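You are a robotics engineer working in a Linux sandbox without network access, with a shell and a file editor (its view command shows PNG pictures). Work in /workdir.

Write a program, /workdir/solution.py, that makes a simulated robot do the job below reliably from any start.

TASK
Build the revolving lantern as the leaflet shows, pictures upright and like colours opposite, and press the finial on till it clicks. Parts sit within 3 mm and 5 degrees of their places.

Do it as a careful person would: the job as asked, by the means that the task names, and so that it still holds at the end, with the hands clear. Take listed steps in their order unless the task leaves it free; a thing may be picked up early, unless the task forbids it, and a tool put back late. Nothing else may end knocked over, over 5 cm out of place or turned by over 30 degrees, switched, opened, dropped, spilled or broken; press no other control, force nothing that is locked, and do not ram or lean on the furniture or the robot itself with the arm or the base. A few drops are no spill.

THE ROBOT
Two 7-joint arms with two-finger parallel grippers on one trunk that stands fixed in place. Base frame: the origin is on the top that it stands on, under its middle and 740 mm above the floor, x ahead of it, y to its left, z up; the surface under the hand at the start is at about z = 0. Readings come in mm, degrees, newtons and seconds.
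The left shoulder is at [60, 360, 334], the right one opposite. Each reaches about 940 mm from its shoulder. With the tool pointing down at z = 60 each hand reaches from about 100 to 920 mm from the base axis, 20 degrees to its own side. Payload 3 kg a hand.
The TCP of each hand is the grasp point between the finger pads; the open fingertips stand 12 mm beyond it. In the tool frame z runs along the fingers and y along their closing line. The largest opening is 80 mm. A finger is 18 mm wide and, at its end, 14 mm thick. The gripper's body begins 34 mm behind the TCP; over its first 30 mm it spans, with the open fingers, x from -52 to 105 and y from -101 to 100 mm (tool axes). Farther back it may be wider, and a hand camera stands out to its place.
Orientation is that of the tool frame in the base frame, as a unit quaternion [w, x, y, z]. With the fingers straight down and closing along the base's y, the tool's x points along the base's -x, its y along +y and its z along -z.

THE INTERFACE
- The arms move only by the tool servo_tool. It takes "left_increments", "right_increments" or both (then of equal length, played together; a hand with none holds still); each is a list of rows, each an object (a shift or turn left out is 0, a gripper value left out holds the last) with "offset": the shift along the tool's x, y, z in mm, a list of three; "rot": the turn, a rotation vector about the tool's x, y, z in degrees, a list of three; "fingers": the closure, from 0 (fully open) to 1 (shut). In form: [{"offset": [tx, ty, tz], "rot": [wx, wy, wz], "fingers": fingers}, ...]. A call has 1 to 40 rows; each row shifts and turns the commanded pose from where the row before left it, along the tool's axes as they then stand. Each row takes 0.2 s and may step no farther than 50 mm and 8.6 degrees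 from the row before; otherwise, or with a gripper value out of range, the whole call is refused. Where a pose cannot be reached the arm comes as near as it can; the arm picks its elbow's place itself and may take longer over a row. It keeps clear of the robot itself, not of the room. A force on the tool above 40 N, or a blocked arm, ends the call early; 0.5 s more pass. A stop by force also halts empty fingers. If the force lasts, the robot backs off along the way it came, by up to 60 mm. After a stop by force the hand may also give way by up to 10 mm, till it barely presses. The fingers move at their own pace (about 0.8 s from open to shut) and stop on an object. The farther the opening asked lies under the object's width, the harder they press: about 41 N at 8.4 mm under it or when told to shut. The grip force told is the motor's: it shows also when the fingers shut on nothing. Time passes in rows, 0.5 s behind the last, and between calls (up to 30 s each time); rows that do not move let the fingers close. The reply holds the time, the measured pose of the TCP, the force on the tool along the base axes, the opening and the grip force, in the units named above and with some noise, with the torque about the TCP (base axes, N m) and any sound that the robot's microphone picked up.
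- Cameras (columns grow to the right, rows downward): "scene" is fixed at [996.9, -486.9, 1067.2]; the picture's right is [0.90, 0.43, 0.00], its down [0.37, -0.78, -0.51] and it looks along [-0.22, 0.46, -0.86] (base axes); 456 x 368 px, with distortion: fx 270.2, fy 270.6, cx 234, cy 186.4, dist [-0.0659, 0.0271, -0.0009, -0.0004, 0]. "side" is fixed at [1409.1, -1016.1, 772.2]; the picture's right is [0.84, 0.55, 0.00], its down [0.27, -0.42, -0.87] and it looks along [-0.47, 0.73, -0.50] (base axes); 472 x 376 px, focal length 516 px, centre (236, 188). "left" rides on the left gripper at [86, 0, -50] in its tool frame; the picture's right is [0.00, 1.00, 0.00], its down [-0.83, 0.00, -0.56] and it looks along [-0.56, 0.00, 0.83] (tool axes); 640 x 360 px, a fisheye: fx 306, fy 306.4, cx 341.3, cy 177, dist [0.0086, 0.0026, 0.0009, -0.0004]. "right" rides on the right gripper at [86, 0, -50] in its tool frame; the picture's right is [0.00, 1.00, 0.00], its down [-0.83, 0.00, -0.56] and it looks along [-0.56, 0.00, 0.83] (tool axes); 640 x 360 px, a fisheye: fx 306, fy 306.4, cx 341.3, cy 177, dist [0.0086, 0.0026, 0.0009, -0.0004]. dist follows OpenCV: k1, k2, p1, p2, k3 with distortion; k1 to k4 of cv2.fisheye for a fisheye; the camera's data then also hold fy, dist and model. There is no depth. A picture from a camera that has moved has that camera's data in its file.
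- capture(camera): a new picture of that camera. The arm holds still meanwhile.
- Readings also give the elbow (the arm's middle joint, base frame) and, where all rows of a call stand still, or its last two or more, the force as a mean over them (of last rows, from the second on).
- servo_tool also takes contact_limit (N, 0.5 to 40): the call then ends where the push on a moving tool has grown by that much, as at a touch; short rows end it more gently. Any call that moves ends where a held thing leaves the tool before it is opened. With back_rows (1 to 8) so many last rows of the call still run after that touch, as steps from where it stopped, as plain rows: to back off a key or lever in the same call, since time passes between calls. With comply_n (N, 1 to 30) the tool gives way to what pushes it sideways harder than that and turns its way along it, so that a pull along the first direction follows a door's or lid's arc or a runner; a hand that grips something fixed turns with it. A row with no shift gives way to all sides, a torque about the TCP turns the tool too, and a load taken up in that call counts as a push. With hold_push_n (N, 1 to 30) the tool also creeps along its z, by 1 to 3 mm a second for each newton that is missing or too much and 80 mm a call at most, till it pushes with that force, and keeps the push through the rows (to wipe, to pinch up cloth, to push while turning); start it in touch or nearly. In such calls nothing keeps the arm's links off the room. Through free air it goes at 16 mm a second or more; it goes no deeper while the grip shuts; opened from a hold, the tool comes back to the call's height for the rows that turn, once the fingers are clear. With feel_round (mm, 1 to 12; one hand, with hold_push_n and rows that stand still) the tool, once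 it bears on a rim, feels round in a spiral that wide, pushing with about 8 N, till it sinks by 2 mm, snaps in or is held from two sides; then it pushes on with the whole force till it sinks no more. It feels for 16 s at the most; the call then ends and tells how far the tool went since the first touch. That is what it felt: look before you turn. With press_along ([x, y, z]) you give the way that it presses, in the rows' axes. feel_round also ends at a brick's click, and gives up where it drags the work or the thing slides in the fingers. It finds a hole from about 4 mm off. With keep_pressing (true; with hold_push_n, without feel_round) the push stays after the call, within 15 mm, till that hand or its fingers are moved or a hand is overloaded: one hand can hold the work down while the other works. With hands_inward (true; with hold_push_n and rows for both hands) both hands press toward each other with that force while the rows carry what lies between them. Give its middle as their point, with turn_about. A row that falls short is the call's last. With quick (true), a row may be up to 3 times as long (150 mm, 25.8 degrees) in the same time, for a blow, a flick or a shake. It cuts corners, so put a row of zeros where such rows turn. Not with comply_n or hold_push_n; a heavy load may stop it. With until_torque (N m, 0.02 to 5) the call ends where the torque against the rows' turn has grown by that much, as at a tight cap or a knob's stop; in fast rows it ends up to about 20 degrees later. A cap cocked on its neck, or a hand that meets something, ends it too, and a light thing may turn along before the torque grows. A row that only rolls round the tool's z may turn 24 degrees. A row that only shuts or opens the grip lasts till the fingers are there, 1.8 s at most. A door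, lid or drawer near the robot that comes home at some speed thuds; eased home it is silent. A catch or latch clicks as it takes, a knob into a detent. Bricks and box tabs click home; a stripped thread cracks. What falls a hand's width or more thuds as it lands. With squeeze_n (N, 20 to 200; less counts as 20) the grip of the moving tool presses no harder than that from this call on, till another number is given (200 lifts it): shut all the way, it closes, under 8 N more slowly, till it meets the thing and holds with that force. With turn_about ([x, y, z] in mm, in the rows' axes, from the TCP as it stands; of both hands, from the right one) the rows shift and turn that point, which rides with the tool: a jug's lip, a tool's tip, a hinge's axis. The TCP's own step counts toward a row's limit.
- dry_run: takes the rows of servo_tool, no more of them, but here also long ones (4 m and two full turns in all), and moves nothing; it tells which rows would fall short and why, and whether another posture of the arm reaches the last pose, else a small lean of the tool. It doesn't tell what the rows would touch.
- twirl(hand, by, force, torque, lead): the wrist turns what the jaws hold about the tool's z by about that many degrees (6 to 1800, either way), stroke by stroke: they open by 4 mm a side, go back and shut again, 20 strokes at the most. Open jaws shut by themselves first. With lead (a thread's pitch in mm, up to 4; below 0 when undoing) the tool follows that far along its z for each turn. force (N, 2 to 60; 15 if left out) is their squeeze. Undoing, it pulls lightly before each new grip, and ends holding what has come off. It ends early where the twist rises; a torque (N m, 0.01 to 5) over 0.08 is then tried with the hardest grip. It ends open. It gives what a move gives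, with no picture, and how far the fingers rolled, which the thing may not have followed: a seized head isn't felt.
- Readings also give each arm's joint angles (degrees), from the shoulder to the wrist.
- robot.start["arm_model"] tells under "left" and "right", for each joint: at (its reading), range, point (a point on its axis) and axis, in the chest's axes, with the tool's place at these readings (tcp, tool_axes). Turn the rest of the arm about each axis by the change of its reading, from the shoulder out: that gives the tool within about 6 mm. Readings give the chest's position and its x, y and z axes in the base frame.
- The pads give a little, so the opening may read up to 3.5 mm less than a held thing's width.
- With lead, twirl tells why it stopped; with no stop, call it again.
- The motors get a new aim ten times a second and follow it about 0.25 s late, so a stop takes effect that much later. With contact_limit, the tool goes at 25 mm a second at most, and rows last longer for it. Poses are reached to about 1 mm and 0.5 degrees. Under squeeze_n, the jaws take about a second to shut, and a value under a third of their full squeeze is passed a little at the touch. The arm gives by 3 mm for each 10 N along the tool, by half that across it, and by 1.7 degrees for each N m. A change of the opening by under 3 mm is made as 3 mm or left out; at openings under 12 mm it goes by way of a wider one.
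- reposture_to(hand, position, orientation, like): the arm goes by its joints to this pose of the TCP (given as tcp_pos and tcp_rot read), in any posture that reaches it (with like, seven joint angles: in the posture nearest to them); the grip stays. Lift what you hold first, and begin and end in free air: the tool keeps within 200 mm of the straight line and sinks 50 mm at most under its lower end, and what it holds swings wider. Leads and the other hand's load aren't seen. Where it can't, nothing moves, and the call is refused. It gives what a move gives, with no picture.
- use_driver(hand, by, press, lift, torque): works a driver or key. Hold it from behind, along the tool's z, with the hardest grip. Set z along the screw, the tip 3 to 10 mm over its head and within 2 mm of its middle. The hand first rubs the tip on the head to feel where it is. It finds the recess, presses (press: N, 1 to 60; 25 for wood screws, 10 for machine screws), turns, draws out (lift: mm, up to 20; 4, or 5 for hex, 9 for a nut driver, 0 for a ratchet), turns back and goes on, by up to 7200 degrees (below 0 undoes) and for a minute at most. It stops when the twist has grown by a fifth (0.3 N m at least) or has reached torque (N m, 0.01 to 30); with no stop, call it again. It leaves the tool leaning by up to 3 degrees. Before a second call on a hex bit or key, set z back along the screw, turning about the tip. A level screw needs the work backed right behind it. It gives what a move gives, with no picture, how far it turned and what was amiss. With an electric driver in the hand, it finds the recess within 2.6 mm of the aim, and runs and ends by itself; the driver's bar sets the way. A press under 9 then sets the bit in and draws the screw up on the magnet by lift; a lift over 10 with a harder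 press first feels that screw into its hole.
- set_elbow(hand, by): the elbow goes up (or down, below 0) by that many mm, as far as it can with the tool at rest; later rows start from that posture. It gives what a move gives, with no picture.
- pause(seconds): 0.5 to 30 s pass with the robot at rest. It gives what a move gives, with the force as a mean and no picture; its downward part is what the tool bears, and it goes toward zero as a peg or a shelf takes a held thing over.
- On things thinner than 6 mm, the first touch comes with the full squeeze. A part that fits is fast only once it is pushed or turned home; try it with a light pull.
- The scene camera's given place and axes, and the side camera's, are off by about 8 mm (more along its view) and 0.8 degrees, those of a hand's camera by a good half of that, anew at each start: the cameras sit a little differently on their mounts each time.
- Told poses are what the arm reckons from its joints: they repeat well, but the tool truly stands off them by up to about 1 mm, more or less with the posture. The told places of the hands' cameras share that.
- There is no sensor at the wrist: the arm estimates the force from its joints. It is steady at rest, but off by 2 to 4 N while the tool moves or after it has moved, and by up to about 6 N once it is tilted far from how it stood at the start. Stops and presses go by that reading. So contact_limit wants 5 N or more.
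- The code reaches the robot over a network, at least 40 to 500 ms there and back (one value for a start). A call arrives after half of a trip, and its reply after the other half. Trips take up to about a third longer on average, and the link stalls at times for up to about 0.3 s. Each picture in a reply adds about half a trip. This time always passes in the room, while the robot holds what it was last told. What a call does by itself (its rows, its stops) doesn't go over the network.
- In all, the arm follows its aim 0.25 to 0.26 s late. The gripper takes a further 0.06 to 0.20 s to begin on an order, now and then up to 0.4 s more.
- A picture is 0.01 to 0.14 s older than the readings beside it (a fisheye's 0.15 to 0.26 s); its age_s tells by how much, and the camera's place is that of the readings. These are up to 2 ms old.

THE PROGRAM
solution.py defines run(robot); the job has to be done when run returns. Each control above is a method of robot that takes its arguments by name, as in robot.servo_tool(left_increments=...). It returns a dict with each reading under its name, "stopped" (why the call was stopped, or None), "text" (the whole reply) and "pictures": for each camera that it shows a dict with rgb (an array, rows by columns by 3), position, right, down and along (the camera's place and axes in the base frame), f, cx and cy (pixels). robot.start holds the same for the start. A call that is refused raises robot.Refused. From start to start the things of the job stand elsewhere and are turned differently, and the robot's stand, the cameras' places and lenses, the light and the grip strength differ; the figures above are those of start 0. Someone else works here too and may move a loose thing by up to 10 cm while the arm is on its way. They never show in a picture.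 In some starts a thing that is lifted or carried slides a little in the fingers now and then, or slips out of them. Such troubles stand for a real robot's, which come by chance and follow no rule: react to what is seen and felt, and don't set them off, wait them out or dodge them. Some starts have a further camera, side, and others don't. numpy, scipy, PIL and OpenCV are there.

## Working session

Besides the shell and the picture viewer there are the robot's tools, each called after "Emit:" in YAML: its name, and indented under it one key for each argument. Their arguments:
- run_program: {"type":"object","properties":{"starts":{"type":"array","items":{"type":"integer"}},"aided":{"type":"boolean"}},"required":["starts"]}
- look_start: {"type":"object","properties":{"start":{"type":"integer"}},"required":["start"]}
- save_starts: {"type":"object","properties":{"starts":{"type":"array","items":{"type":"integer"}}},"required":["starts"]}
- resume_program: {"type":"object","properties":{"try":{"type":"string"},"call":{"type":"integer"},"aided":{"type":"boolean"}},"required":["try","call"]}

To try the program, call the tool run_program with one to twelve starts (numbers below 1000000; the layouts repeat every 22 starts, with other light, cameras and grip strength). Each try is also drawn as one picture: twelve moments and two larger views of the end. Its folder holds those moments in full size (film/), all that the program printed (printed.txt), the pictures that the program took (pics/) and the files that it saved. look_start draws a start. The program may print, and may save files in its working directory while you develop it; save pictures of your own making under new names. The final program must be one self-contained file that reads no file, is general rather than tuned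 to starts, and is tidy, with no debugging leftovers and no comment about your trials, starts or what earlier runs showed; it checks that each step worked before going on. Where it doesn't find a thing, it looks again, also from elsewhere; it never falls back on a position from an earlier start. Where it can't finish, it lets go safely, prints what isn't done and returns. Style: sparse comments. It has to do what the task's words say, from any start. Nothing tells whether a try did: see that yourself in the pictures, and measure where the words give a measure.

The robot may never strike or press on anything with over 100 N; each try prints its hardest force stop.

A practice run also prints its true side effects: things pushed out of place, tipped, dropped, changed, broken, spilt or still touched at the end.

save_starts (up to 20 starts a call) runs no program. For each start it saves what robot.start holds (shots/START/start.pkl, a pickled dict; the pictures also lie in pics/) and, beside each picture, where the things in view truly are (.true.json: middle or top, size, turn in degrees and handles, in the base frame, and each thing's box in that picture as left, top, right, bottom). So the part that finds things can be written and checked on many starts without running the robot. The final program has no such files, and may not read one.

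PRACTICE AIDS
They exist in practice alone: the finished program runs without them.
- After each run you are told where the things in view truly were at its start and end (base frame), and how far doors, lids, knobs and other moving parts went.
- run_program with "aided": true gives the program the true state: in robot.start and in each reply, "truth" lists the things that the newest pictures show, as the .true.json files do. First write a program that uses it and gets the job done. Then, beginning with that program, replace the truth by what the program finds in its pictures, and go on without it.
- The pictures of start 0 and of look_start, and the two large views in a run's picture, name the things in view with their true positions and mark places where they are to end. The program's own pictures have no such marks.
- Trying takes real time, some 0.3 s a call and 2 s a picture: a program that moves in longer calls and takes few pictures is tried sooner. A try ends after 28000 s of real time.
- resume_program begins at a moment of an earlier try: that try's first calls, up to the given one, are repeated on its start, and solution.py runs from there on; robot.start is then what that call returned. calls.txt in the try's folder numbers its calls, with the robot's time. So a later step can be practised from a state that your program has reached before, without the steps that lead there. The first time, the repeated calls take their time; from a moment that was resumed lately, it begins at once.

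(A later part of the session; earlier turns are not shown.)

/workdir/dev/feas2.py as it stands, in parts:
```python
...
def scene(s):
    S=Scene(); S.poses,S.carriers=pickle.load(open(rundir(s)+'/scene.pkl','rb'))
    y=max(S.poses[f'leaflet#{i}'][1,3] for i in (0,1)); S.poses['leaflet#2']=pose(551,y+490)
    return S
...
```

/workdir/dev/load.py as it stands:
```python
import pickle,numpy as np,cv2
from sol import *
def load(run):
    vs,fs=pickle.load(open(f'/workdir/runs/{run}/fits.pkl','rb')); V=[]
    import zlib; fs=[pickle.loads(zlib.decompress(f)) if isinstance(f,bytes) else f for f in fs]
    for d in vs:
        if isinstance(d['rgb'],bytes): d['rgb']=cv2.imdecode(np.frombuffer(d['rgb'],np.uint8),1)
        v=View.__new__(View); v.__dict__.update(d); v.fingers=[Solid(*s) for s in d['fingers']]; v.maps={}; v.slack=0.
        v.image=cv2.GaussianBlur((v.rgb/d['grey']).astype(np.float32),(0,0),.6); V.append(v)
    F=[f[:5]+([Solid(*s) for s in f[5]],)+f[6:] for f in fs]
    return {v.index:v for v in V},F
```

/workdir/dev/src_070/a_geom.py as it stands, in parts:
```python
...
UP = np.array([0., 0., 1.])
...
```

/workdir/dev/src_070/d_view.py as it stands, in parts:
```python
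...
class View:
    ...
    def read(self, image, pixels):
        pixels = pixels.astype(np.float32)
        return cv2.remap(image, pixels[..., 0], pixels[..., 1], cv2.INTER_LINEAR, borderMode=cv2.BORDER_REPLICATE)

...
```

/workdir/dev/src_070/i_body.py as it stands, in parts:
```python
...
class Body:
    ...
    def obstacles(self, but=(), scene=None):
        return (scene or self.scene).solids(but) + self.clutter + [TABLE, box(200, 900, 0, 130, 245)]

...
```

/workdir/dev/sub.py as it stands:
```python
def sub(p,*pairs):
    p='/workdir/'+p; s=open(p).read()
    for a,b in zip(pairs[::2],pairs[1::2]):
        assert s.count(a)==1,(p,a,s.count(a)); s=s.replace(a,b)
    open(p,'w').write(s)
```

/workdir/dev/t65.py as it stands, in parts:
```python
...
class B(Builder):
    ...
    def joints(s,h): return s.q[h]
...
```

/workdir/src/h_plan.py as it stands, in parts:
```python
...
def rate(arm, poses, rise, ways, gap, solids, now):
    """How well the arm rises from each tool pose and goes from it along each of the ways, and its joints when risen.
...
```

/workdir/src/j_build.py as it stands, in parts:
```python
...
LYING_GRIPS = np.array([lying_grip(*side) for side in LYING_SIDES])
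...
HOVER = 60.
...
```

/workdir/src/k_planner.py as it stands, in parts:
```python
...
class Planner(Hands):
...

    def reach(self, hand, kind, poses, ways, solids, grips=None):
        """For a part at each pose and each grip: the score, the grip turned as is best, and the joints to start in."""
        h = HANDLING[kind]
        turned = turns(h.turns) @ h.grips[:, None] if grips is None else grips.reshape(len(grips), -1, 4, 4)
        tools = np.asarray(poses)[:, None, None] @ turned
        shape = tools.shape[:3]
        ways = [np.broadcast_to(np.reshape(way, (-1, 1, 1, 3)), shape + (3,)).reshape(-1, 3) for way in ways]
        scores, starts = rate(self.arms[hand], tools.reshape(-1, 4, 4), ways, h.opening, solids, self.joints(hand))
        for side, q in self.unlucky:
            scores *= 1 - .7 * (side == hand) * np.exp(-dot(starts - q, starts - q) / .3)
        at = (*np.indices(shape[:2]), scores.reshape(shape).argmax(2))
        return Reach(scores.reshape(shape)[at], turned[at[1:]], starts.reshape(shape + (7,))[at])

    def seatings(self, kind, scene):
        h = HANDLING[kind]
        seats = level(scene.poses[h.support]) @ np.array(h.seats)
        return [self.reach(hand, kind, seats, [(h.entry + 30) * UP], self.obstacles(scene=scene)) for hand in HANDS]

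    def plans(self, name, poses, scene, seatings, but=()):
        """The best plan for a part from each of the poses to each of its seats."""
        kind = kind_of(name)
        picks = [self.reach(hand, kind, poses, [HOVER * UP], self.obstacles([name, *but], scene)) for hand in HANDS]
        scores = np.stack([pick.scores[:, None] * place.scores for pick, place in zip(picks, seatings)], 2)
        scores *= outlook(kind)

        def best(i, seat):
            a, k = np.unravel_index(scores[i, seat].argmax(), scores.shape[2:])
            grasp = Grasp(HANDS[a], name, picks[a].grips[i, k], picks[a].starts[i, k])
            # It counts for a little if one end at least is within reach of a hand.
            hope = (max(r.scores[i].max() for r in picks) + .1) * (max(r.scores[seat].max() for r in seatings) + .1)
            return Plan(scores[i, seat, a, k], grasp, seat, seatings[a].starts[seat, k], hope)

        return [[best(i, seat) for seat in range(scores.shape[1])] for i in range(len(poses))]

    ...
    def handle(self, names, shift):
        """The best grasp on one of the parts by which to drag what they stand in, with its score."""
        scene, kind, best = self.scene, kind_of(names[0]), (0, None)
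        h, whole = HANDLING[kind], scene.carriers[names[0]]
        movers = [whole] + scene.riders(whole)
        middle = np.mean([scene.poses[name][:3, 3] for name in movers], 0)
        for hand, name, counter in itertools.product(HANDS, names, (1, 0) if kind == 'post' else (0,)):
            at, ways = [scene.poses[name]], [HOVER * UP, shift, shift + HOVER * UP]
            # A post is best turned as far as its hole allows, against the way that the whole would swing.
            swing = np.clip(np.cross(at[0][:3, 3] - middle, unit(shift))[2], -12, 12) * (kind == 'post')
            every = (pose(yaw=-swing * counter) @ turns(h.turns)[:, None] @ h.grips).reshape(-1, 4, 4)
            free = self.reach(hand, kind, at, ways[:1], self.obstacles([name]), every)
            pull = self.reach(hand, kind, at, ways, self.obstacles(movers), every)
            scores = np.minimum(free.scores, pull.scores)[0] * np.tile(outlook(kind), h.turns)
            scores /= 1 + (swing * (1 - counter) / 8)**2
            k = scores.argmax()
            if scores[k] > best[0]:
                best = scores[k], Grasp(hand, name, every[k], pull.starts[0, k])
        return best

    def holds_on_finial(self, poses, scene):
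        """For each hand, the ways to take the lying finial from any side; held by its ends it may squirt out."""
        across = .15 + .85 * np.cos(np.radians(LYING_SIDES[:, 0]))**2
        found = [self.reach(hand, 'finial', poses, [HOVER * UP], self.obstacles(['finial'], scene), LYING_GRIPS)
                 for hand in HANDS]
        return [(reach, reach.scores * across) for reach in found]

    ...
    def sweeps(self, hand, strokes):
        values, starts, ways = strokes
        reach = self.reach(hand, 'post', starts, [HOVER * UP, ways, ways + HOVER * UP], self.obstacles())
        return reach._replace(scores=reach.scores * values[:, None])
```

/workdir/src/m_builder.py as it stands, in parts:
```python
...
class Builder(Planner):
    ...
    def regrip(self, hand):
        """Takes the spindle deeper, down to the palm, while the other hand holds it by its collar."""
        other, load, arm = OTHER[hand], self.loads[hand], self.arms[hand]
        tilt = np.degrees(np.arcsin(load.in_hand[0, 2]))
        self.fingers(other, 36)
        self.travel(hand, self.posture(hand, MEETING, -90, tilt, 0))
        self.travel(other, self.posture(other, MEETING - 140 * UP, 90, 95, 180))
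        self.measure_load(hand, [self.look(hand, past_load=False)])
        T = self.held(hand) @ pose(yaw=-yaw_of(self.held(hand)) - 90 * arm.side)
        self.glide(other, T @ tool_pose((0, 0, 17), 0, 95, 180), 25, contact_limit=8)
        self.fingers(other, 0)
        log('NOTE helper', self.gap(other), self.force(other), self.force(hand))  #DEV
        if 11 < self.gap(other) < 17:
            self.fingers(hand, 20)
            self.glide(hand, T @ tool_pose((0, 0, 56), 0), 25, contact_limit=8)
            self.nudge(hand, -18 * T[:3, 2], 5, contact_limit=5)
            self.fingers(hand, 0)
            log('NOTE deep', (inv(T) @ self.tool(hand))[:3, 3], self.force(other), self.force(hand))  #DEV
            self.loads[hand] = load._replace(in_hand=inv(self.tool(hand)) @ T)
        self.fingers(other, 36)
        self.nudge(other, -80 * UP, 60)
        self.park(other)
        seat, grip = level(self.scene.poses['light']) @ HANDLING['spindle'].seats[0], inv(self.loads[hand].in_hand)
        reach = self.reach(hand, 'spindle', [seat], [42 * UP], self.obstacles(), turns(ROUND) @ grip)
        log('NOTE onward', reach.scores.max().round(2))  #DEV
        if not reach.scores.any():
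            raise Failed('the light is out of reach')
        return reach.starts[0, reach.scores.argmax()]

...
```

```bash
cd /workdir; cat src/f_fit.py src/e_find.py; cat dev/build.py dev/hooks.py dev/x3.py
```

```text
# ---------------------------------------------------------------- fitting outlines

GLOSSY = ('lacquer', 'maroon', 'slit')


def edges(solid, eye, step):
    """Points and directions along the lines that can form a solid's outline from the eye."""
    half, e, lines = solid.half, apply(inv(solid.pose), eye), []

    def line(middle, axis):
        n = int(np.sqrt(24 * half[axis] / step))
        t = (np.arange(n)[:, None] + .5) / max(n, 1) * 2 - 1
        lines.append((middle + t * half * np.eye(3)[axis], np.tile(np.eye(3)[axis], (n, 1))))

    def ring(middle, u, v, r):
        n = int(np.clip(12 * np.sqrt(r / step), 12, 90))
        c, s = circle(1, n).T[:, :, None]
        lines.append((middle + r * (c * u + s * v), c * v - s * u))

    if solid.paint == 'line':
        line(np.zeros(3), half.argmax())
    elif solid.form == 'box':
        for axis, a, b in itertools.product(range(3), (-1, 1), (-1, 1)):
            corner = np.insert([a, b], axis, 0) * half
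            if (corner * (e - corner) > 0).sum() in (1, 1 + (solid.paint in GLOSSY)):
                line(corner, axis)
    elif solid.form == 'rod':
        for z in (-half[2], half[2]):
            ring(z * UP, *np.eye(3)[:2], half[0])
        spread = np.arccos(min(1, half[0] / np.hypot(*e[:2])))
        for a in np.arctan2(e[1], e[0]) + np.array([-spread, spread]):
            line(half * [np.cos(a), np.sin(a), 0], 2)
    else:
        u, k = unit(np.cross(e, [.3, .5, .8])), half[0]**2 / (e @ e)
        ring(k * e, u, np.cross(unit(e), u), half[0] * np.sqrt(1 - k))
    points, directions = (np.vstack(x) for x in zip(*lines or [(np.zeros((0, 3)),) * 2]))
    return apply(solid.pose, points), directions @ solid.pose[:3, :3].T


def paints_hit(solids, eye, rays):
    """Distances to the solids, and the paint that each ray meets; glossy ones do not show at a grazing angle."""
    hits = cast(solids, eye, rays)
    first = np.where(np.isfinite(hits.min(0)), hits.argmin(0), -1)
    seen = np.array([s.paint or '' for s in solids] + [''])[first]
    for i in set(first[np.isin(seen, GLOSSY)]):
        s, at = solids[i], np.flatnonzero(first == i)
        face = (np.abs(apply(inv(s.pose), eye + rays[at] * hits[i, at, None])) - s.half).argmax(1)
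        seen[at[(np.abs(dot(rays[at], s.pose[:3, :3].T[face])) < .36) & (s.form == 'box')]] = ''
    return hits, seen


def visible_outline(view, own, others):
    """Where a part's paints should end in a view: points, pixels, outward normals and paints."""
    step = max(1., np.linalg.norm(own[0].pose[:3, 3] - view.eye) / 100)
    unclear = (None, 'vague') if step < 1.3 else (None, 'vague', 'slit')
    pieces = [edges(s, view.eye, step) + (s.paint,) for s in own if s.paint not in unclear]
    points, directions = (np.vstack([p[i] for p in pieces]) for i in (0, 1))
    paints = np.concatenate([[p[2]] * len(p[0]) for p in pieces])
    pixels = view.project(points)
    normals = unit(view.project(points + .1 * directions) - pixels) @ [[0, 1], [-1, 0]]
    keep = view.shows(pixels, 6)
    points, pixels, normals, paints = points[keep], pixels[keep], normals[keep], paints[keep]
    distance, sides = np.linalg.norm(points - view.eye, axis=1), []
    for side in (-1, 1):
        rays = view.rays(pixels + side * 1.2 * normals)
        hits, seen = paints_hit(own + view.fingers + others, view.eye, rays)
        sides.append((seen, hits.min(0) - distance, hits[len(own):].min(0) - distance))
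    seen, depths, other_depths = np.array([s[0] for s in sides]), *np.array([s[1:] for s in sides]).swapaxes(0, 1)
    in_a, in_b = seen == paints
    inner, outer = np.where(in_a, depths, depths[::-1])
    keep = (in_a != in_b) & (np.abs(inner) < 12) & (outer > -6) & (seen != 'vague').all(0)
    keep |= (paints == 'line') & (np.abs(depths) < 3).all(0) & (np.abs(np.minimum(depths, 9).sum(0)) < 1)
    keep &= other_depths.min(0) > -4
    return points[keep], pixels[keep], (normals * np.where(in_a, 1, -1)[:, None])[keep], paints[keep]


def trace(view, pixels, normals, paints, reach):
    """How far outward from the pixels each paint ends, or a dark line runs, in the picture, and how surely."""
    steps = np.arange(-reach - 2, reach + 2.1, .5)
    lines = pixels[:, None] + steps[:, None] * normals[:, None]
    sideways = normals[:, None] @ [[0, 1], [-1, 0]]
    colours = np.mean([view.read(view.image, lines + k * sideways) for k in (-1, 0, 1)], 0)
    steep = np.linalg.norm(colours[:, 2:] - colours[:, :-2], axis=2)[:, 2:-2]
    green = colours[paints == 'line', :, 1]
    steep[paints == 'line'] = np.maximum(np.minimum(green[:, :-6], green[:, 6:]) - green[:, 3:-3], 0)
    before, peak, after = steep[:, :-2], steep[:, 1:-1], steep[:, 2:]
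    gate = np.ones_like(peak)
    for paint in set(paints) - {'line'}:
        like = likeness(paint, colours[paints == paint])
        gate[paints == paint] = like[:, :-8] * (1 - (0 if paint == 'paper' else .9) * like[:, 8:])
    sure = gate * ramp(peak, .01, .08) * ((peak >= before) & (peak > after))
    best = (sure * np.sqrt(peak) * np.exp(-.7 * (steps[4:-4] / reach)**2)).argmax(1)
    at = np.arange(len(pixels)), best
    between = (before[at] - after[at]) / np.minimum(before[at] - 2 * peak[at] + after[at], -1e-6) / 4
    return steps[4:-4][best] + np.clip(between, -.25, .25), sure[at]


def leverage(T, points, gradients):
    """Change of the residuals with a small twist of the frame T."""
    g = gradients @ T[:3, :3]
    return np.hstack([g, np.radians(np.cross(apply(inv(T), points), g))])


def outline_terms(view, own, others, reach):
    points, pixels, normals, paints = visible_outline(view, own, others)
    if not len(points):
        return points, points, *np.zeros((3, 0))
    gradients = np.stack([dot(view.project(points + .1 * e) - pixels, normals) * 10 for e in np.eye(3)], 1)
    # From close by, the shapes are less exact than the pixels.
    grain = np.maximum(1, .4 * np.linalg.norm(gradients, axis=1))
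    offsets, sure = trace(view, pixels, normals, paints, round(reach * np.median(grain)))
    return points, gradients / grain[:, None], offsets / grain, sure, paints != 'line'


def robust_solve(J, offsets, sure, prior, stiffness, reach):
    """The step that explains the offsets best; outliers count less and less."""
    x = np.zeros(J.shape[1])
    for scale in np.geomspace(reach, max(.5, reach / 5), 8):
        w = sure / (1 + ((offsets - J @ x) / scale)**2)**2
        x = np.linalg.solve(J.T * w @ J + np.diag(stiffness), J.T * w @ offsets - stiffness * prior)
    return x


def fit(views, shape, T, spread, others, pivot=None, reaches=(8, 4, 2)):
    """The pose of a part that matches its outline in the views, and the share of it that is found there.

    spread tells how far the part may be off T, as shifts and turns in the frame pivot."""
    pivot = T if pivot is None else pivot
    # Beside the pose, each view has a shift of its own, and a width by which the paints spill over their edges.
    stiffness = np.maximum(np.r_[spread, np.ravel([[v.slack] * 3 + [.4] for v in views])], 1e-3)**-2
    total = np.zeros(len(stiffness))
    for reach in reaches:
        frame, own = pivot @ twist(total[:6]), total[6:].reshape(-1, 4)
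        terms = [outline_terms(v, placed(moved(frame @ inv(pivot) @ T, shift), shape), others, reach)
                 for v, shift in zip(views, own[:, :3])]
        points, gradients, offsets, sure, spills = (np.concatenate(x) for x in zip(*terms))
        if len(points) < 6:
            return T, 0.
        counts = [len(t[0]) for t in terms]
        weights = np.minimum(1, 80 / np.repeat(counts, counts))
        J = np.c_[leverage(frame, points, gradients), block_diag(*[np.c_[t[1], t[4]] for t in terms])]
        offsets = offsets - spills * np.repeat(own[:, 3], counts)
        step = robust_solve(J, offsets, sure * weights, total, stiffness, reach)
        total += step
    share = weights @ (np.minimum(1, 2 * sure) * (np.abs(offsets - J @ step) < 1)) / max(weights.sum(), 20)
    return pivot @ twist(total[:6]) @ inv(pivot) @ T, float(share)


# ---------------------------------------------------------------- finding parts

def spots(paint, weight, z, points):
    return [(paint, z, x, y, weight / len(points)) for x, y in points]


def circle(r, n=12, x=0.):
    a = np.arange(n) * 2 * np.pi / n
    return np.c_[x + r * np.cos(a), r * np.sin(a)]


def outline(hx, hy, n=5):
    t = np.linspace(-.85, .85, n)
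    return np.vstack([grid(t * hx, (-hy, hy)), grid((-hx, hx), t * hy)])


# Turns to try, and the colours expected (weight over 0) or not (under 0) around a part on the table.
PROBES = {
    'base': (range(0, 90, 5), spots('red', .5, 18, outline(63, 63)) + spots('red', .5, 18, outline(30, 30, 3))
             + spots('red', -.7, 18, outline(82, 82))),
    'frame': (range(0, 90, 5), spots('red', .5, 24, outline(62, 62)) + spots('red', .5, 24, outline(43, 43))
              + spots('red', -.6, 24, outline(82, 82)) + spots('red', -.6, 24, outline(15, 15, 2))),
    'roof': (range(0, 90, 5), spots('green', .7, 12, outline(57, 57)) + spots('red', .3, 54, circle(7, 6))
             + spots('green', -.7, 12, outline(71, 71))),
    'light': ([0], spots('cream', 1, 18, np.vstack([circle(9), circle(16)])) + spots('cream', -1, 18, circle(27))),
    'drum': ([0], spots('fan', .7, 54, circle(24, 17)) + spots('red', .5, 72, circle(3, 4))
             + spots('fan', -.5, 54, circle(41, 17))),
    'finial': (range(0, 360, 15), spots('wood', .5, 10, circle(7, 8)) + spots('wood', .5, 6, circle(3.5, 6, 13))
               + spots('wood', -.8, 10, circle(28, 16, 4)) + spots('wood', -.4, 10, circle(15, 8)[2:7])
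               + spots('red', -1, 10, circle(16, 8, 4)) + spots('green', -1, 10, circle(16, 8, 4))),
    'post stand': (range(0, 360, 3), spots('wood', .7, 18, outline(94, 24, 7))
                   + spots('wood', .3, 120, grid(POST_SLOTS, [0])) + spots('wood', -.7, 18, outline(110, 40, 7))),
    'panel stand': (range(0, 180, 4), spots('print', .4, 110, grid((-40, -20, 0, 20, 40), PANEL_SLOTS))
                    + spots('print', .6, 54, grid((-40, -20, 0, 20, 40), PANEL_SLOTS))
                    + spots('print', -.7, 110, outline(60, 68)) + spots('red', -.5, 18, outline(30, 36))),
    'leaflet': (np.arange(-21, 21.1, 1.5), [p for inset, weight in ((6, .5), (-6, -.5)) for p in
                spots('white', weight, 2, grid([96 - inset], np.linspace(-200, 200, 21)))
                + spots('white', weight, 2, grid(range(-10, 91, 10), (inset - 210, 210 - inset)))]),
}


TINTS = {'light': 'cream', 'spindle': 'wood', 'drum': 'fan', 'post': 'wood', 'panel': 'pink', 'frame': 'red',
         'roof': 'green', 'finial': 'wood'}


class Maps:
    """Several views laid over each other on level planes."""
    CELL, MARGIN = 2, 130

    def __init__(self, views, solids, x_range=(440, 960), y_range=(-720, 1000)):
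        self.views, self.solids, self.layers = views, solids, {}
        self.xs, self.ys = (np.arange(*r, self.CELL, dtype=np.float32) for r in (x_range, y_range))
        self.depths, self.proofs = [], []
        for v in views:
            pixels = np.stack(np.meshgrid(*(np.arange(0, n + 4, 4.) for n in v.size)), -1)
            rays = v.rays(pixels)
            hits = cast(v.fingers + solids, v.eye, rays.reshape(-1, 3)).reshape(-1, *pixels.shape[:2])
            depth, wooden = hits.min(0), np.array([s.paint == 'wood' for s in v.fingers + solids])[hits.argmin(0)]
            self.depths.append(np.where(v.shows(pixels), np.minimum(depth, 650), 0).astype(np.float32))
            ahead = v.eye[0] - v.eye[2] * rays[..., 0] / np.minimum(rays[..., 2], -.01)
            proof = np.where(np.isfinite(depth), .35 * ~wooden, (ahead > 480) & (ahead < 930))
            self.proofs.append(cv2.erode(proof.astype(np.float32), None))

    def plane(self, z):
        """For each view, where it shows the cells at a height, and how much it counts there."""
        points = np.stack(np.meshgrid(self.xs, self.ys, [z]), -1)[:, :, 0]
        for v, depth in zip(self.views, self.depths):
            pixels, distance = v.project(points).astype(np.float32), np.linalg.norm(points - v.eye, axis=-1)
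            weight = (v.read(depth, pixels / 4) > distance - 5) * np.minimum(300 / distance, 1)
            yield pixels, weight.astype(np.float32)

    def layer(self, paint, z):
        if (paint, z) not in self.layers:
            total = weights = 0
            for v, (pixels, weight) in zip(self.views, self.plane(z)):
                like = v.read(likeness(paint, v.image).astype(np.float32), pixels)
                total, weights = total + like * weight, weights + weight
            self.layers[paint, z] = np.pad(cv2.GaussianBlur(total / (weights + .1), (0, 0), .8), self.MARGIN)
        return self.layers[paint, z]

    def clutter(self):
        """Low blocks wherever something coloured shows beside the known things."""
        layer = self.layer('colour', 10)[self.MARGIN:-self.MARGIN, self.MARGIN:-self.MARGIN]
        rows, columns = np.nonzero(cv2.erode(layer, np.ones((3, 3))) > .6)
        points = np.c_[self.xs[columns], self.ys[rows], np.full((len(rows), 2), [10, 0])]
        cells = np.unique(np.rint(points[clearances(self.solids, points) > 9, :2] / 16), axis=0) * 16
        return [box(10, 10, 0, 10, x, y) for x, y in cells]

    def find(self, kind, count=1, floor=0, apart=40):
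        """The best places for a part that stands upright at a height, as (score, pose)."""
        yaws, probes = PROBES[kind]
        best = np.full((len(self.ys), len(self.xs)), -9, np.float32)
        turn = np.zeros_like(best)
        for yaw in yaws:
            score, R = np.zeros_like(best), pose(yaw=yaw)[:2, :2]
            for paint, z, x, y, weight in probes:
                i, j = np.rint(R @ [x, y] / self.CELL).astype(int) + self.MARGIN
                score = cv2.scaleAdd(self.layer(paint, floor + z)[j:j + len(self.ys), i:i + len(self.xs)], weight, score)
            turn[score > best] = yaw
            best = np.maximum(best, score)
        found = []
        for _ in range(count):
            j, i = np.unravel_index(best.argmax(), best.shape)
            found.append((float(best[j, i]), pose(self.xs[i], self.ys[j], floor, turn[j, i])))
            best[np.hypot(self.xs - self.xs[i], self.ys[:, None] - self.ys[j]) < apart] = -9
        return found

    def find_panels(self, tint):
        """Poses of panels that would show as the largest patches of a tint."""
        corners = np.array([(-48, 0, 0), (48, 0, 0), (48, 109, 0), (-48, 109, 0)], float)
        for v in self.views:
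            mask = cv2.morphologyEx(np.uint8(likeness(tint, v.image) > .5), cv2.MORPH_CLOSE, np.ones((7, 7)))
            for patch in sorted(cv2.findContours(mask, cv2.RETR_EXTERNAL, cv2.CHAIN_APPROX_NONE)[0], key=cv2.contourArea)[-2:]:
                rays = v.local_rays(patch[:, 0])
                hull = cv2.convexHull(np.float32(rays[:, :2] / rays[:, 2:]))
                quad = next(q for slack in np.geomspace(.005, 9, 60) if len(q := cv2.approxPolyDP(hull, slack, True)) < 5)
                for turn in range(2 * (len(quad) == 4 and cv2.contourArea(patch) > 600)):
                    _, turns, shifts, _ = cv2.solvePnPGeneric(corners, np.roll(quad, turn, 0), np.eye(3), None,
                                                              flags=cv2.SOLVEPNP_IPPE)
                    for r, t in zip(turns, shifts):
                        yield v.pose @ twist(np.r_[t[:, 0], np.degrees(r[:, 0])]) @ pose(roll=-90)

    def unexplained(self, paint, heights):
        """How surely each cell (x, y, z) holds a paint; it proves most where the bare table should show."""
        likes, space = [likeness(paint, v.image).astype(np.float32) for v in self.views], []
        for z in heights:
            total = weights = 0
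            for v, like, proof, (pixels, weight) in zip(self.views, likes, self.proofs, self.plane(z)):
                like = v.read(like, pixels)
                weight = weight * (1 - like * (1 - v.read(proof, pixels / 4)))
                total, weights = total + like * weight, weights + weight
            space.append((total / (weights + .6 + z / 200)).T**2)
        return np.pad(np.stack(space, -1), 1)

    def find_fallen(self, kind, tint, count=16):
        """The best poses for a part at any slant, as (score, pose): random ones are bred to fill its paint."""
        space, middle = self.unexplained(tint, range(0, 190, self.CELL)), middle_of(kind)
        corner, random = np.array([self.xs[0], self.ys[0], 0]) - self.CELL, np.random.default_rng(0)
        cells = np.argwhere(space > .02)
        space[tuple(cells.T)] *= clearances(self.solids, np.c_[corner + self.CELL * cells, np.ones(len(cells))], 2) > 0
        points = middle + random.uniform(-85, 85, (200000, 3))
        tinted = [s for s in SHAPES[kind] if s.paint not in (None, 'red', 'maroon', 'gold')]
        gaps = clearances(tinted, np.c_[points, np.zeros(len(points))])
        inside = random.permutation(points[np.argsort(gaps)[:max(40, (gaps < 0).sum())]])
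        probes = np.vstack([inside[:40], points[(gaps > 7) & (gaps < 10)][:40]]) - middle

        def scores(R, t):
            at = np.rint((probes @ R.as_matrix().transpose(0, 2, 1) + t[:, None] - corner) / self.CELL).astype(int)
            return space[tuple(np.clip(at, 0, np.array(space.shape) - 1).T)].T @ np.repeat([1, -.8], 40) / 40

        if not space.any():
            return []
        odds = space[tuple(cells.T)].astype(float)**2 + 1e-9
        t = corner + self.CELL * random.choice(cells, 200 * 300, p=odds / odds.sum()).astype(float)
        R = Rotation.from_quat(random.normal(size=(len(t), 4)))
        best = np.argsort(-np.concatenate([scores(R[k], t[k]) for k in np.split(np.arange(len(t)), 20)]))[:200]
        R, t = R[best], t[best]
        for spread in np.geomspace(8, .7, 16):
            each, jitter = np.repeat(np.arange(len(t)), 30), random.normal(0, spread, (len(t) * 30, 6))
            jitter[::30] = 0
            R, t = Rotation.from_rotvec(1.3 * jitter[:, 3:], degrees=True) * R[each], t[each] + jitter[:, :3]
            values = scores(R, t).reshape(-1, 30)
            best = 30 * np.arange(len(values)) + values.argmax(1)
            R, t = R[best], t[best]
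        found = []
        for k in np.argsort(-values.max(1)):
            T = twist(np.r_[t[k], R[k].as_rotvec(degrees=True)]) @ moved(np.eye(4), -middle)
            if all(np.abs(apply(T - other, [middle, 2 * middle])).max() > 7 for _, other in found):
                found.append((values[k].max(), T))
        return found[:count]
import glob,sys,re
def text(files,final=False):
    out=''.join(open(f).read() for f in files)
    if final: out=''.join(l for l in out.splitlines(True) if not l.rstrip().endswith('#DEV'))
    return out
def load(*extra):
    import types
    m=types.ModuleType('sol'); src=text(sorted(glob.glob('/workdir/src/[a-x]_*.py'))+list(extra))
    open('/tmp/sol_all.py','w').write(src)
    exec(compile(src,'/tmp/sol_all.py','exec'),m.__dict__); sys.modules['sol']=m
    return m
if __name__=='__main__':
    final='final' in sys.argv
    extra=[a for a in sys.argv[1:] if a.endswith('.py')]
    open('/workdir/solution.py','w').write(text(sorted(glob.glob('/workdir/src/[a-x]_*.py'))+extra,final))


import pickle, time, traceback, base64, zlib
np.set_printoptions(precision=2, suppress=True, linewidth=200)
VIEWS, FITS, NCALL, LAST = [], [], [0], [0]
def log(*a): print(*a, file=open('log.txt', 'a'))
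def v6(T): return np.r_[T[:3, 3], rotvec(T[:3, :3])]
_call = Body.call
KNOWN = set()
def call(self, control, **kw):
    r = _call(self, control, **kw); NCALL[0] += 1; LAST[0] = NCALL[0]
    h = kw.get('hand') or ('left' if 'left_increments' in kw else 'right' if 'right_increments' in kw else getattr(self, 'lasthand', 'right'))
    self.lasthand = h
    o = {k: v for k, v in kw.items() if k not in ('hand', 'position', 'orientation', 'like', 'left_increments', 'right_increments', 'seconds')}
    extra = {k: v for k, v in self.state.items() if not k.startswith(('left_', 'right_', 'chest')) and 'joints allow' not in k and not k.startswith('stopped') and k not in ('time_s', 'text', 'stopped', 'pictures', 'truth', 'stops so far')}
    log(f"  [{NCALL[0]} {self.state['time_s']}] {control[:5]} {h[0]} {o or ''} p{self.tool(h)[:3,3]} F{self.force(h)} M{np.array(self.state[h+'_moment'])} g{self.gap(h)} {(r or '')[:75]} {('EXTRA ' + str(extra)) if extra else ''}")
    if 'like' in kw and np.abs(np.array(kw['like']) - self.state[h + '_joint angles']).max() > 6: log('NOTE posture', (np.array(kw['like']) - self.state[h + '_joint angles']).round())
    print(NCALL[0], self.state['text'], file=open('text.txt', 'a'))
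    return r
Body.call = call
_look = Body.look
def look(self, hand, *a, **k):
    v = _look(self, hand, *a, **k); NCALL[0] += 1; v.index = len(VIEWS); VIEWS.append(v)
    for i in range(12, len(VIEWS) - 8):
        if not isinstance(VIEWS[i], dict): VIEWS[i] = slim(VIEWS[i])
    log(f'  view {v.index} {hand}'); return v
Body.look = look
_fit = fit
def fit(views, shape, T, spread, others, pivot=None, *a, **k):
    kind = ([n for n, s in [*SHAPES.items(), *LOOKS.items()] if s is shape] + ['lantern'])[0]
    X, share = _fit(views, shape, T, spread, others, pivot, *a, **k)
    if len(views) < 10 and all(hasattr(v, 'index') for v in views) and (kind != 'leaflet'):
        P = T if pivot is None else pivot
        FITS.append(zlib.compress(pickle.dumps(([v.index for v in views], kind, T, X, share, [tuple(s) for s in others], spread, pivot, [tuple(s) for s in shape])), 1))
        log(f'  fit {len(FITS)-1} {kind} v{[v.index for v in views]} share {share:.2f} d{v6(inv(P) @ X @ inv(T) @ P)} at {X[:3,3]} yaw {yaw_of(X):.1f} lean {lean_of(X):.1f}')
    return X, share
def checkpoint(self, tag):
    d = {k: v for k, v in self.__dict__.items() if k not in ('robot', 'state', 'arms', 'scene')}
    d['loads'] = {h: l and tuple(l) for h, l in self.loads.items()}; d['clutter'] = [tuple(c) for c in self.clutter]
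    pickle.dump((d, self.scene.__dict__, LAST[0]), open(f'cp_{tag}.pkl', 'wb')); log(f'== {tag} call {LAST[0]} t {self.state["time_s"]}')
def restore(self, blob):
    d, sc, NCALL[0] = pickle.loads(zlib.decompress(base64.b64decode(blob)))
    self.__dict__.update(d); self.scene.__dict__.update(sc); self.loads = {h: l and Load(*l) for h, l in d['loads'].items()}
    self.clutter = [Solid(*c) for c in self.clutter]
    if 'yellow' in d: self.scene.yellow = d['yellow']
def slim(v):
    d = dict({k: x for k, x in v.__dict__.items() if k not in ('maps', 'image', 'fingers')}, fingers=[tuple(s) for s in v.fingers], grey=np.median((v.rgb / (v.image + 1e-6)).reshape(-1, 3)[::7], 0))
    d['rgb'] = cv2.imencode('.png', d['rgb'])[1].tobytes(); return d
def dump():
    vs = [v if isinstance(v, dict) else slim(v) for v in VIEWS]
    import resource; log('RSS', resource.getrusage(0).ru_maxrss // 1000, 'cpu', round(time.process_time()))
    fs = FITS
    pickle.dump((vs, fs), open('fits.pkl', 'wb'))
_begin, _run = Builder.begin, run
def begin(self):
    if 'BLOB' in globals(): restore(self, BLOB)
    else:
        _begin(self); checkpoint(self, 'survey')
        log('SCENE', {n: (T[:3, 3].round(1).tolist(), round(yaw_of(T), 1)) for n, T in self.scene.poses.items()}, self.scene.yellow)
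Builder.begin = begin
def run(robot):
    try: _run(robot)
    except Exception:
        log(traceback.format_exc()); print('EXC', traceback.format_exc()[-300:])
    dump()
```

```bash
cd /workdir/dev; cat sub.py; cat > /tmp/e1.py <<'EOF'
from sub import sub
sub('src/k_planner.py',
"def reach(self, hand, kind, poses, ways, solids, grips=None):", "def reach(self, hand, kind, poses, rise, solids, grips=None, ways=(), opening=None):",
"        scores, starts = rate(self.arms[hand], tools.reshape(-1, 4, 4), ways, h.opening, solids, self.joints(hand))",
"        scores, starts = rate(self.arms[hand], tools.reshape(-1, 4, 4), rise, ways, opening or h.opening, solids,\n                              self.joints(hand))",
"[(h.entry + 30) * UP], self.obstacles(scene=scene))", "h.entry + 30, self.obstacles(scene=scene))",
"poses, [HOVER * UP], self.obstacles([name, *but], scene))", "poses, HOVER, self.obstacles([name, *but], scene))",
"at, ways = [scene.poses[name]], [HOVER * UP, shift, shift + HOVER * UP]", "at = [scene.poses[name]]",
"at, ways[:1], self.obstacles([name]), every)", "at, HOVER, self.obstacles([name]), every)",
"at, ways, self.obstacles(movers), every)", "at, HOVER, self.obstacles(movers), every, [shift, shift + HOVER * UP])",
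"poses, [HOVER * UP], self.obstacles(['finial'], scene), LYING_GRIPS)", "poses, HOVER, self.obstacles(['finial'], scene), LYING_GRIPS)",
"starts, [HOVER * UP, ways, ways + HOVER * UP], self.obstacles())", "starts, HOVER, self.obstacles(), ways=[ways, ways + HOVER * UP])")
s=open('/workdir/src/m_builder.py').read()
s=s.replace('[HOVER * UP]','HOVER').replace('[42 * UP]','42').replace('[(h.entry + 30) * UP]','h.entry + 30')
open('/workdir/src/m_builder.py','w').write(s)
EOF
PYTHONPATH=. python /tmp/e1.py; cd ..; grep -n "self.reach(" src/*.py; cat dev/mk.sh; cat dev/t65.py
```

```text
def sub(p,*pairs):
    p='/workdir/'+p; s=open(p).read()
    for a,b in zip(pairs[::2],pairs[1::2]):
        assert s.count(a)==1,(p,a,s.count(a)); s=s.replace(a,b)
    open(p,'w').write(s)
src/k_planner.py:65:        return [self.reach(hand, kind, seats, h.entry + 30, self.obstacles(scene=scene)) for hand in HANDS]
src/k_planner.py:70:        picks = [self.reach(hand, kind, poses, HOVER, self.obstacles([name, *but], scene)) for hand in HANDS]
src/k_planner.py:136:            free = self.reach(hand, kind, at, HOVER, self.obstacles([name]), every)
src/k_planner.py:137:            pull = self.reach(hand, kind, at, HOVER, self.obstacles(movers), every, [shift, shift + HOVER * UP])
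src/k_planner.py:148:        found = [self.reach(hand, 'finial', poses, HOVER, self.obstacles(['finial'], scene), LYING_GRIPS)
src/k_planner.py:179:        reach = self.reach(hand, 'post', starts, HOVER, self.obstacles(), ways=[ways, ways + HOVER * UP])
src/m_builder.py:42:                pick = self.reach(hand, 'post', [self.scene.poses[post]], HOVER, self.obstacles([post]))
src/m_builder.py:95:        reach = self.reach(hand, 'spindle', [seat], 42, self.obstacles(), turns(ROUND) @ grip)
src/m_builder.py:111:        shared = [self.reach(hand, 'finial', poses, HOVER, self.obstacles(['finial'], finished),
src/m_builder.py:118:                put = self.reach(hand, 'finial', poses, HOVER, self.obstacles(['finial']), LYING_GRIPS[ks])
src/m_builder.py:153:            pick = self.reach(hand, kind, poses, HOVER, solids, holds)
src/m_builder.py:154:            put = self.reach(hand, kind, [level(self.scene.poses[support]) @ seat], h.entry + 30, solids, holds)
#!/bin/bash
export OMP_NUM_THREADS=1 OPENBLAS_NUM_THREADS=1; cd /workdir/dev; a=(); b=(); i=0
for s in "$@"; do if (( i++ % 2 )); then b+=($s); else a+=($s); fi; done
python mock.py ${a[@]} > /tmp/a.txt 2>&1 & sleep 2; python mock.py ${b[@]} > /tmp/b.txt 2>&1; wait; cat /tmp/a.txt /tmp/b.txt | sort -n -s
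import build,sys
build.load('/workdir/dev/hooks.py')
from load import *
import sol,time,glob
LOG=[]; sol.log=lambda *a: LOG.append(' '.join(map(str,a))); sol.fit=sol._fit
def cases(kinds):
    for r in sorted(glob.glob('/workdir/runs/05[678]_*')):
        D=[d for d in pickle.load(open(r+'/drops.pkl','rb')) if kind_of(d['name']) in kinds]
        if D: V,F=load(r.split('/')[-1])
        for d in D:
            sc=Scene(); sc.poses=dict(d['poses']); sc.carriers=dict(d['carriers'])
            yield r[-11:],d,sc,[V[i] for i in d['views']]
class Rob:
    class Refused(Exception): pass
class B(Builder):
    def __init__(s,sc,views,d):
        r=Rob(); r.start=pickle.load(open('/workdir/shots/0/start.pkl','rb')); super().__init__(r); s.scene=sc; s.views=list(views); s.n=0
        s.clutter=[Solid(*x) for x in d['clutter']]; s.q={h:s.posture(h,*PARKING) for h in HANDS}
    def look(s,*a,**k): s.n+=1; return s.views[s.n-1]
    def approach(s,*a): pass
    def joints(s,h): return s.q[h]
    def pick(s,*a): pass
    def travel(s,*a): pass
    def insert(s,*a): pass
if __name__=='__main__':
  for r,d,sc,views in cases(sys.argv[1].split(',')):
    name=d['name']; kind=kind_of(name); c=middle_of(kind); sc.poses[name]=pose(*d['last']); b=B(sc,views,d); t=time.time(); LOG.clear()
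    for n in list(sc.poses):
        if n.endswith('x'): sc.poses[n.replace('#x','').replace('#','#9')+('' if '#' in n[:-2] else '#9')]=sc.poses.pop(n)
    try:
        b.seek(name,'right'); T=sc.poses[name]
        out=f"n{b.n} err {min([np.linalg.norm(apply(T,c)-x['centre']) for x in d['truth']],default=999):.0f} lean {lean_of(T):.0f} {sc.carriers.get(name)} {name in sc.fallen}"
        if b.salvage(name) or LOG and 'SALV' in LOG[-1]: out+=' '+LOG[-1]
        else:
            h=HANDLING[kind]
            if h.support not in sc.poses or h.support!='base' and h.support not in sc.carriers: sc.poses[h.support]=sc.poses['base']@pose(z={'light':18,'frame':128,'roof':132}[h.support])
            out+=f" plan {max(p.score for p in b.plans(name,[T],sc,b.seatings(kind,sc))[0]):.2f}"
    except Failed as e: out=f'n{b.n} {e!r}'
    print(r,name,[(np.round(x['centre']).tolist(),x['tilt']) for x in d['truth']],f'{time.time()-t:.0f}s',out,flush=True)
```

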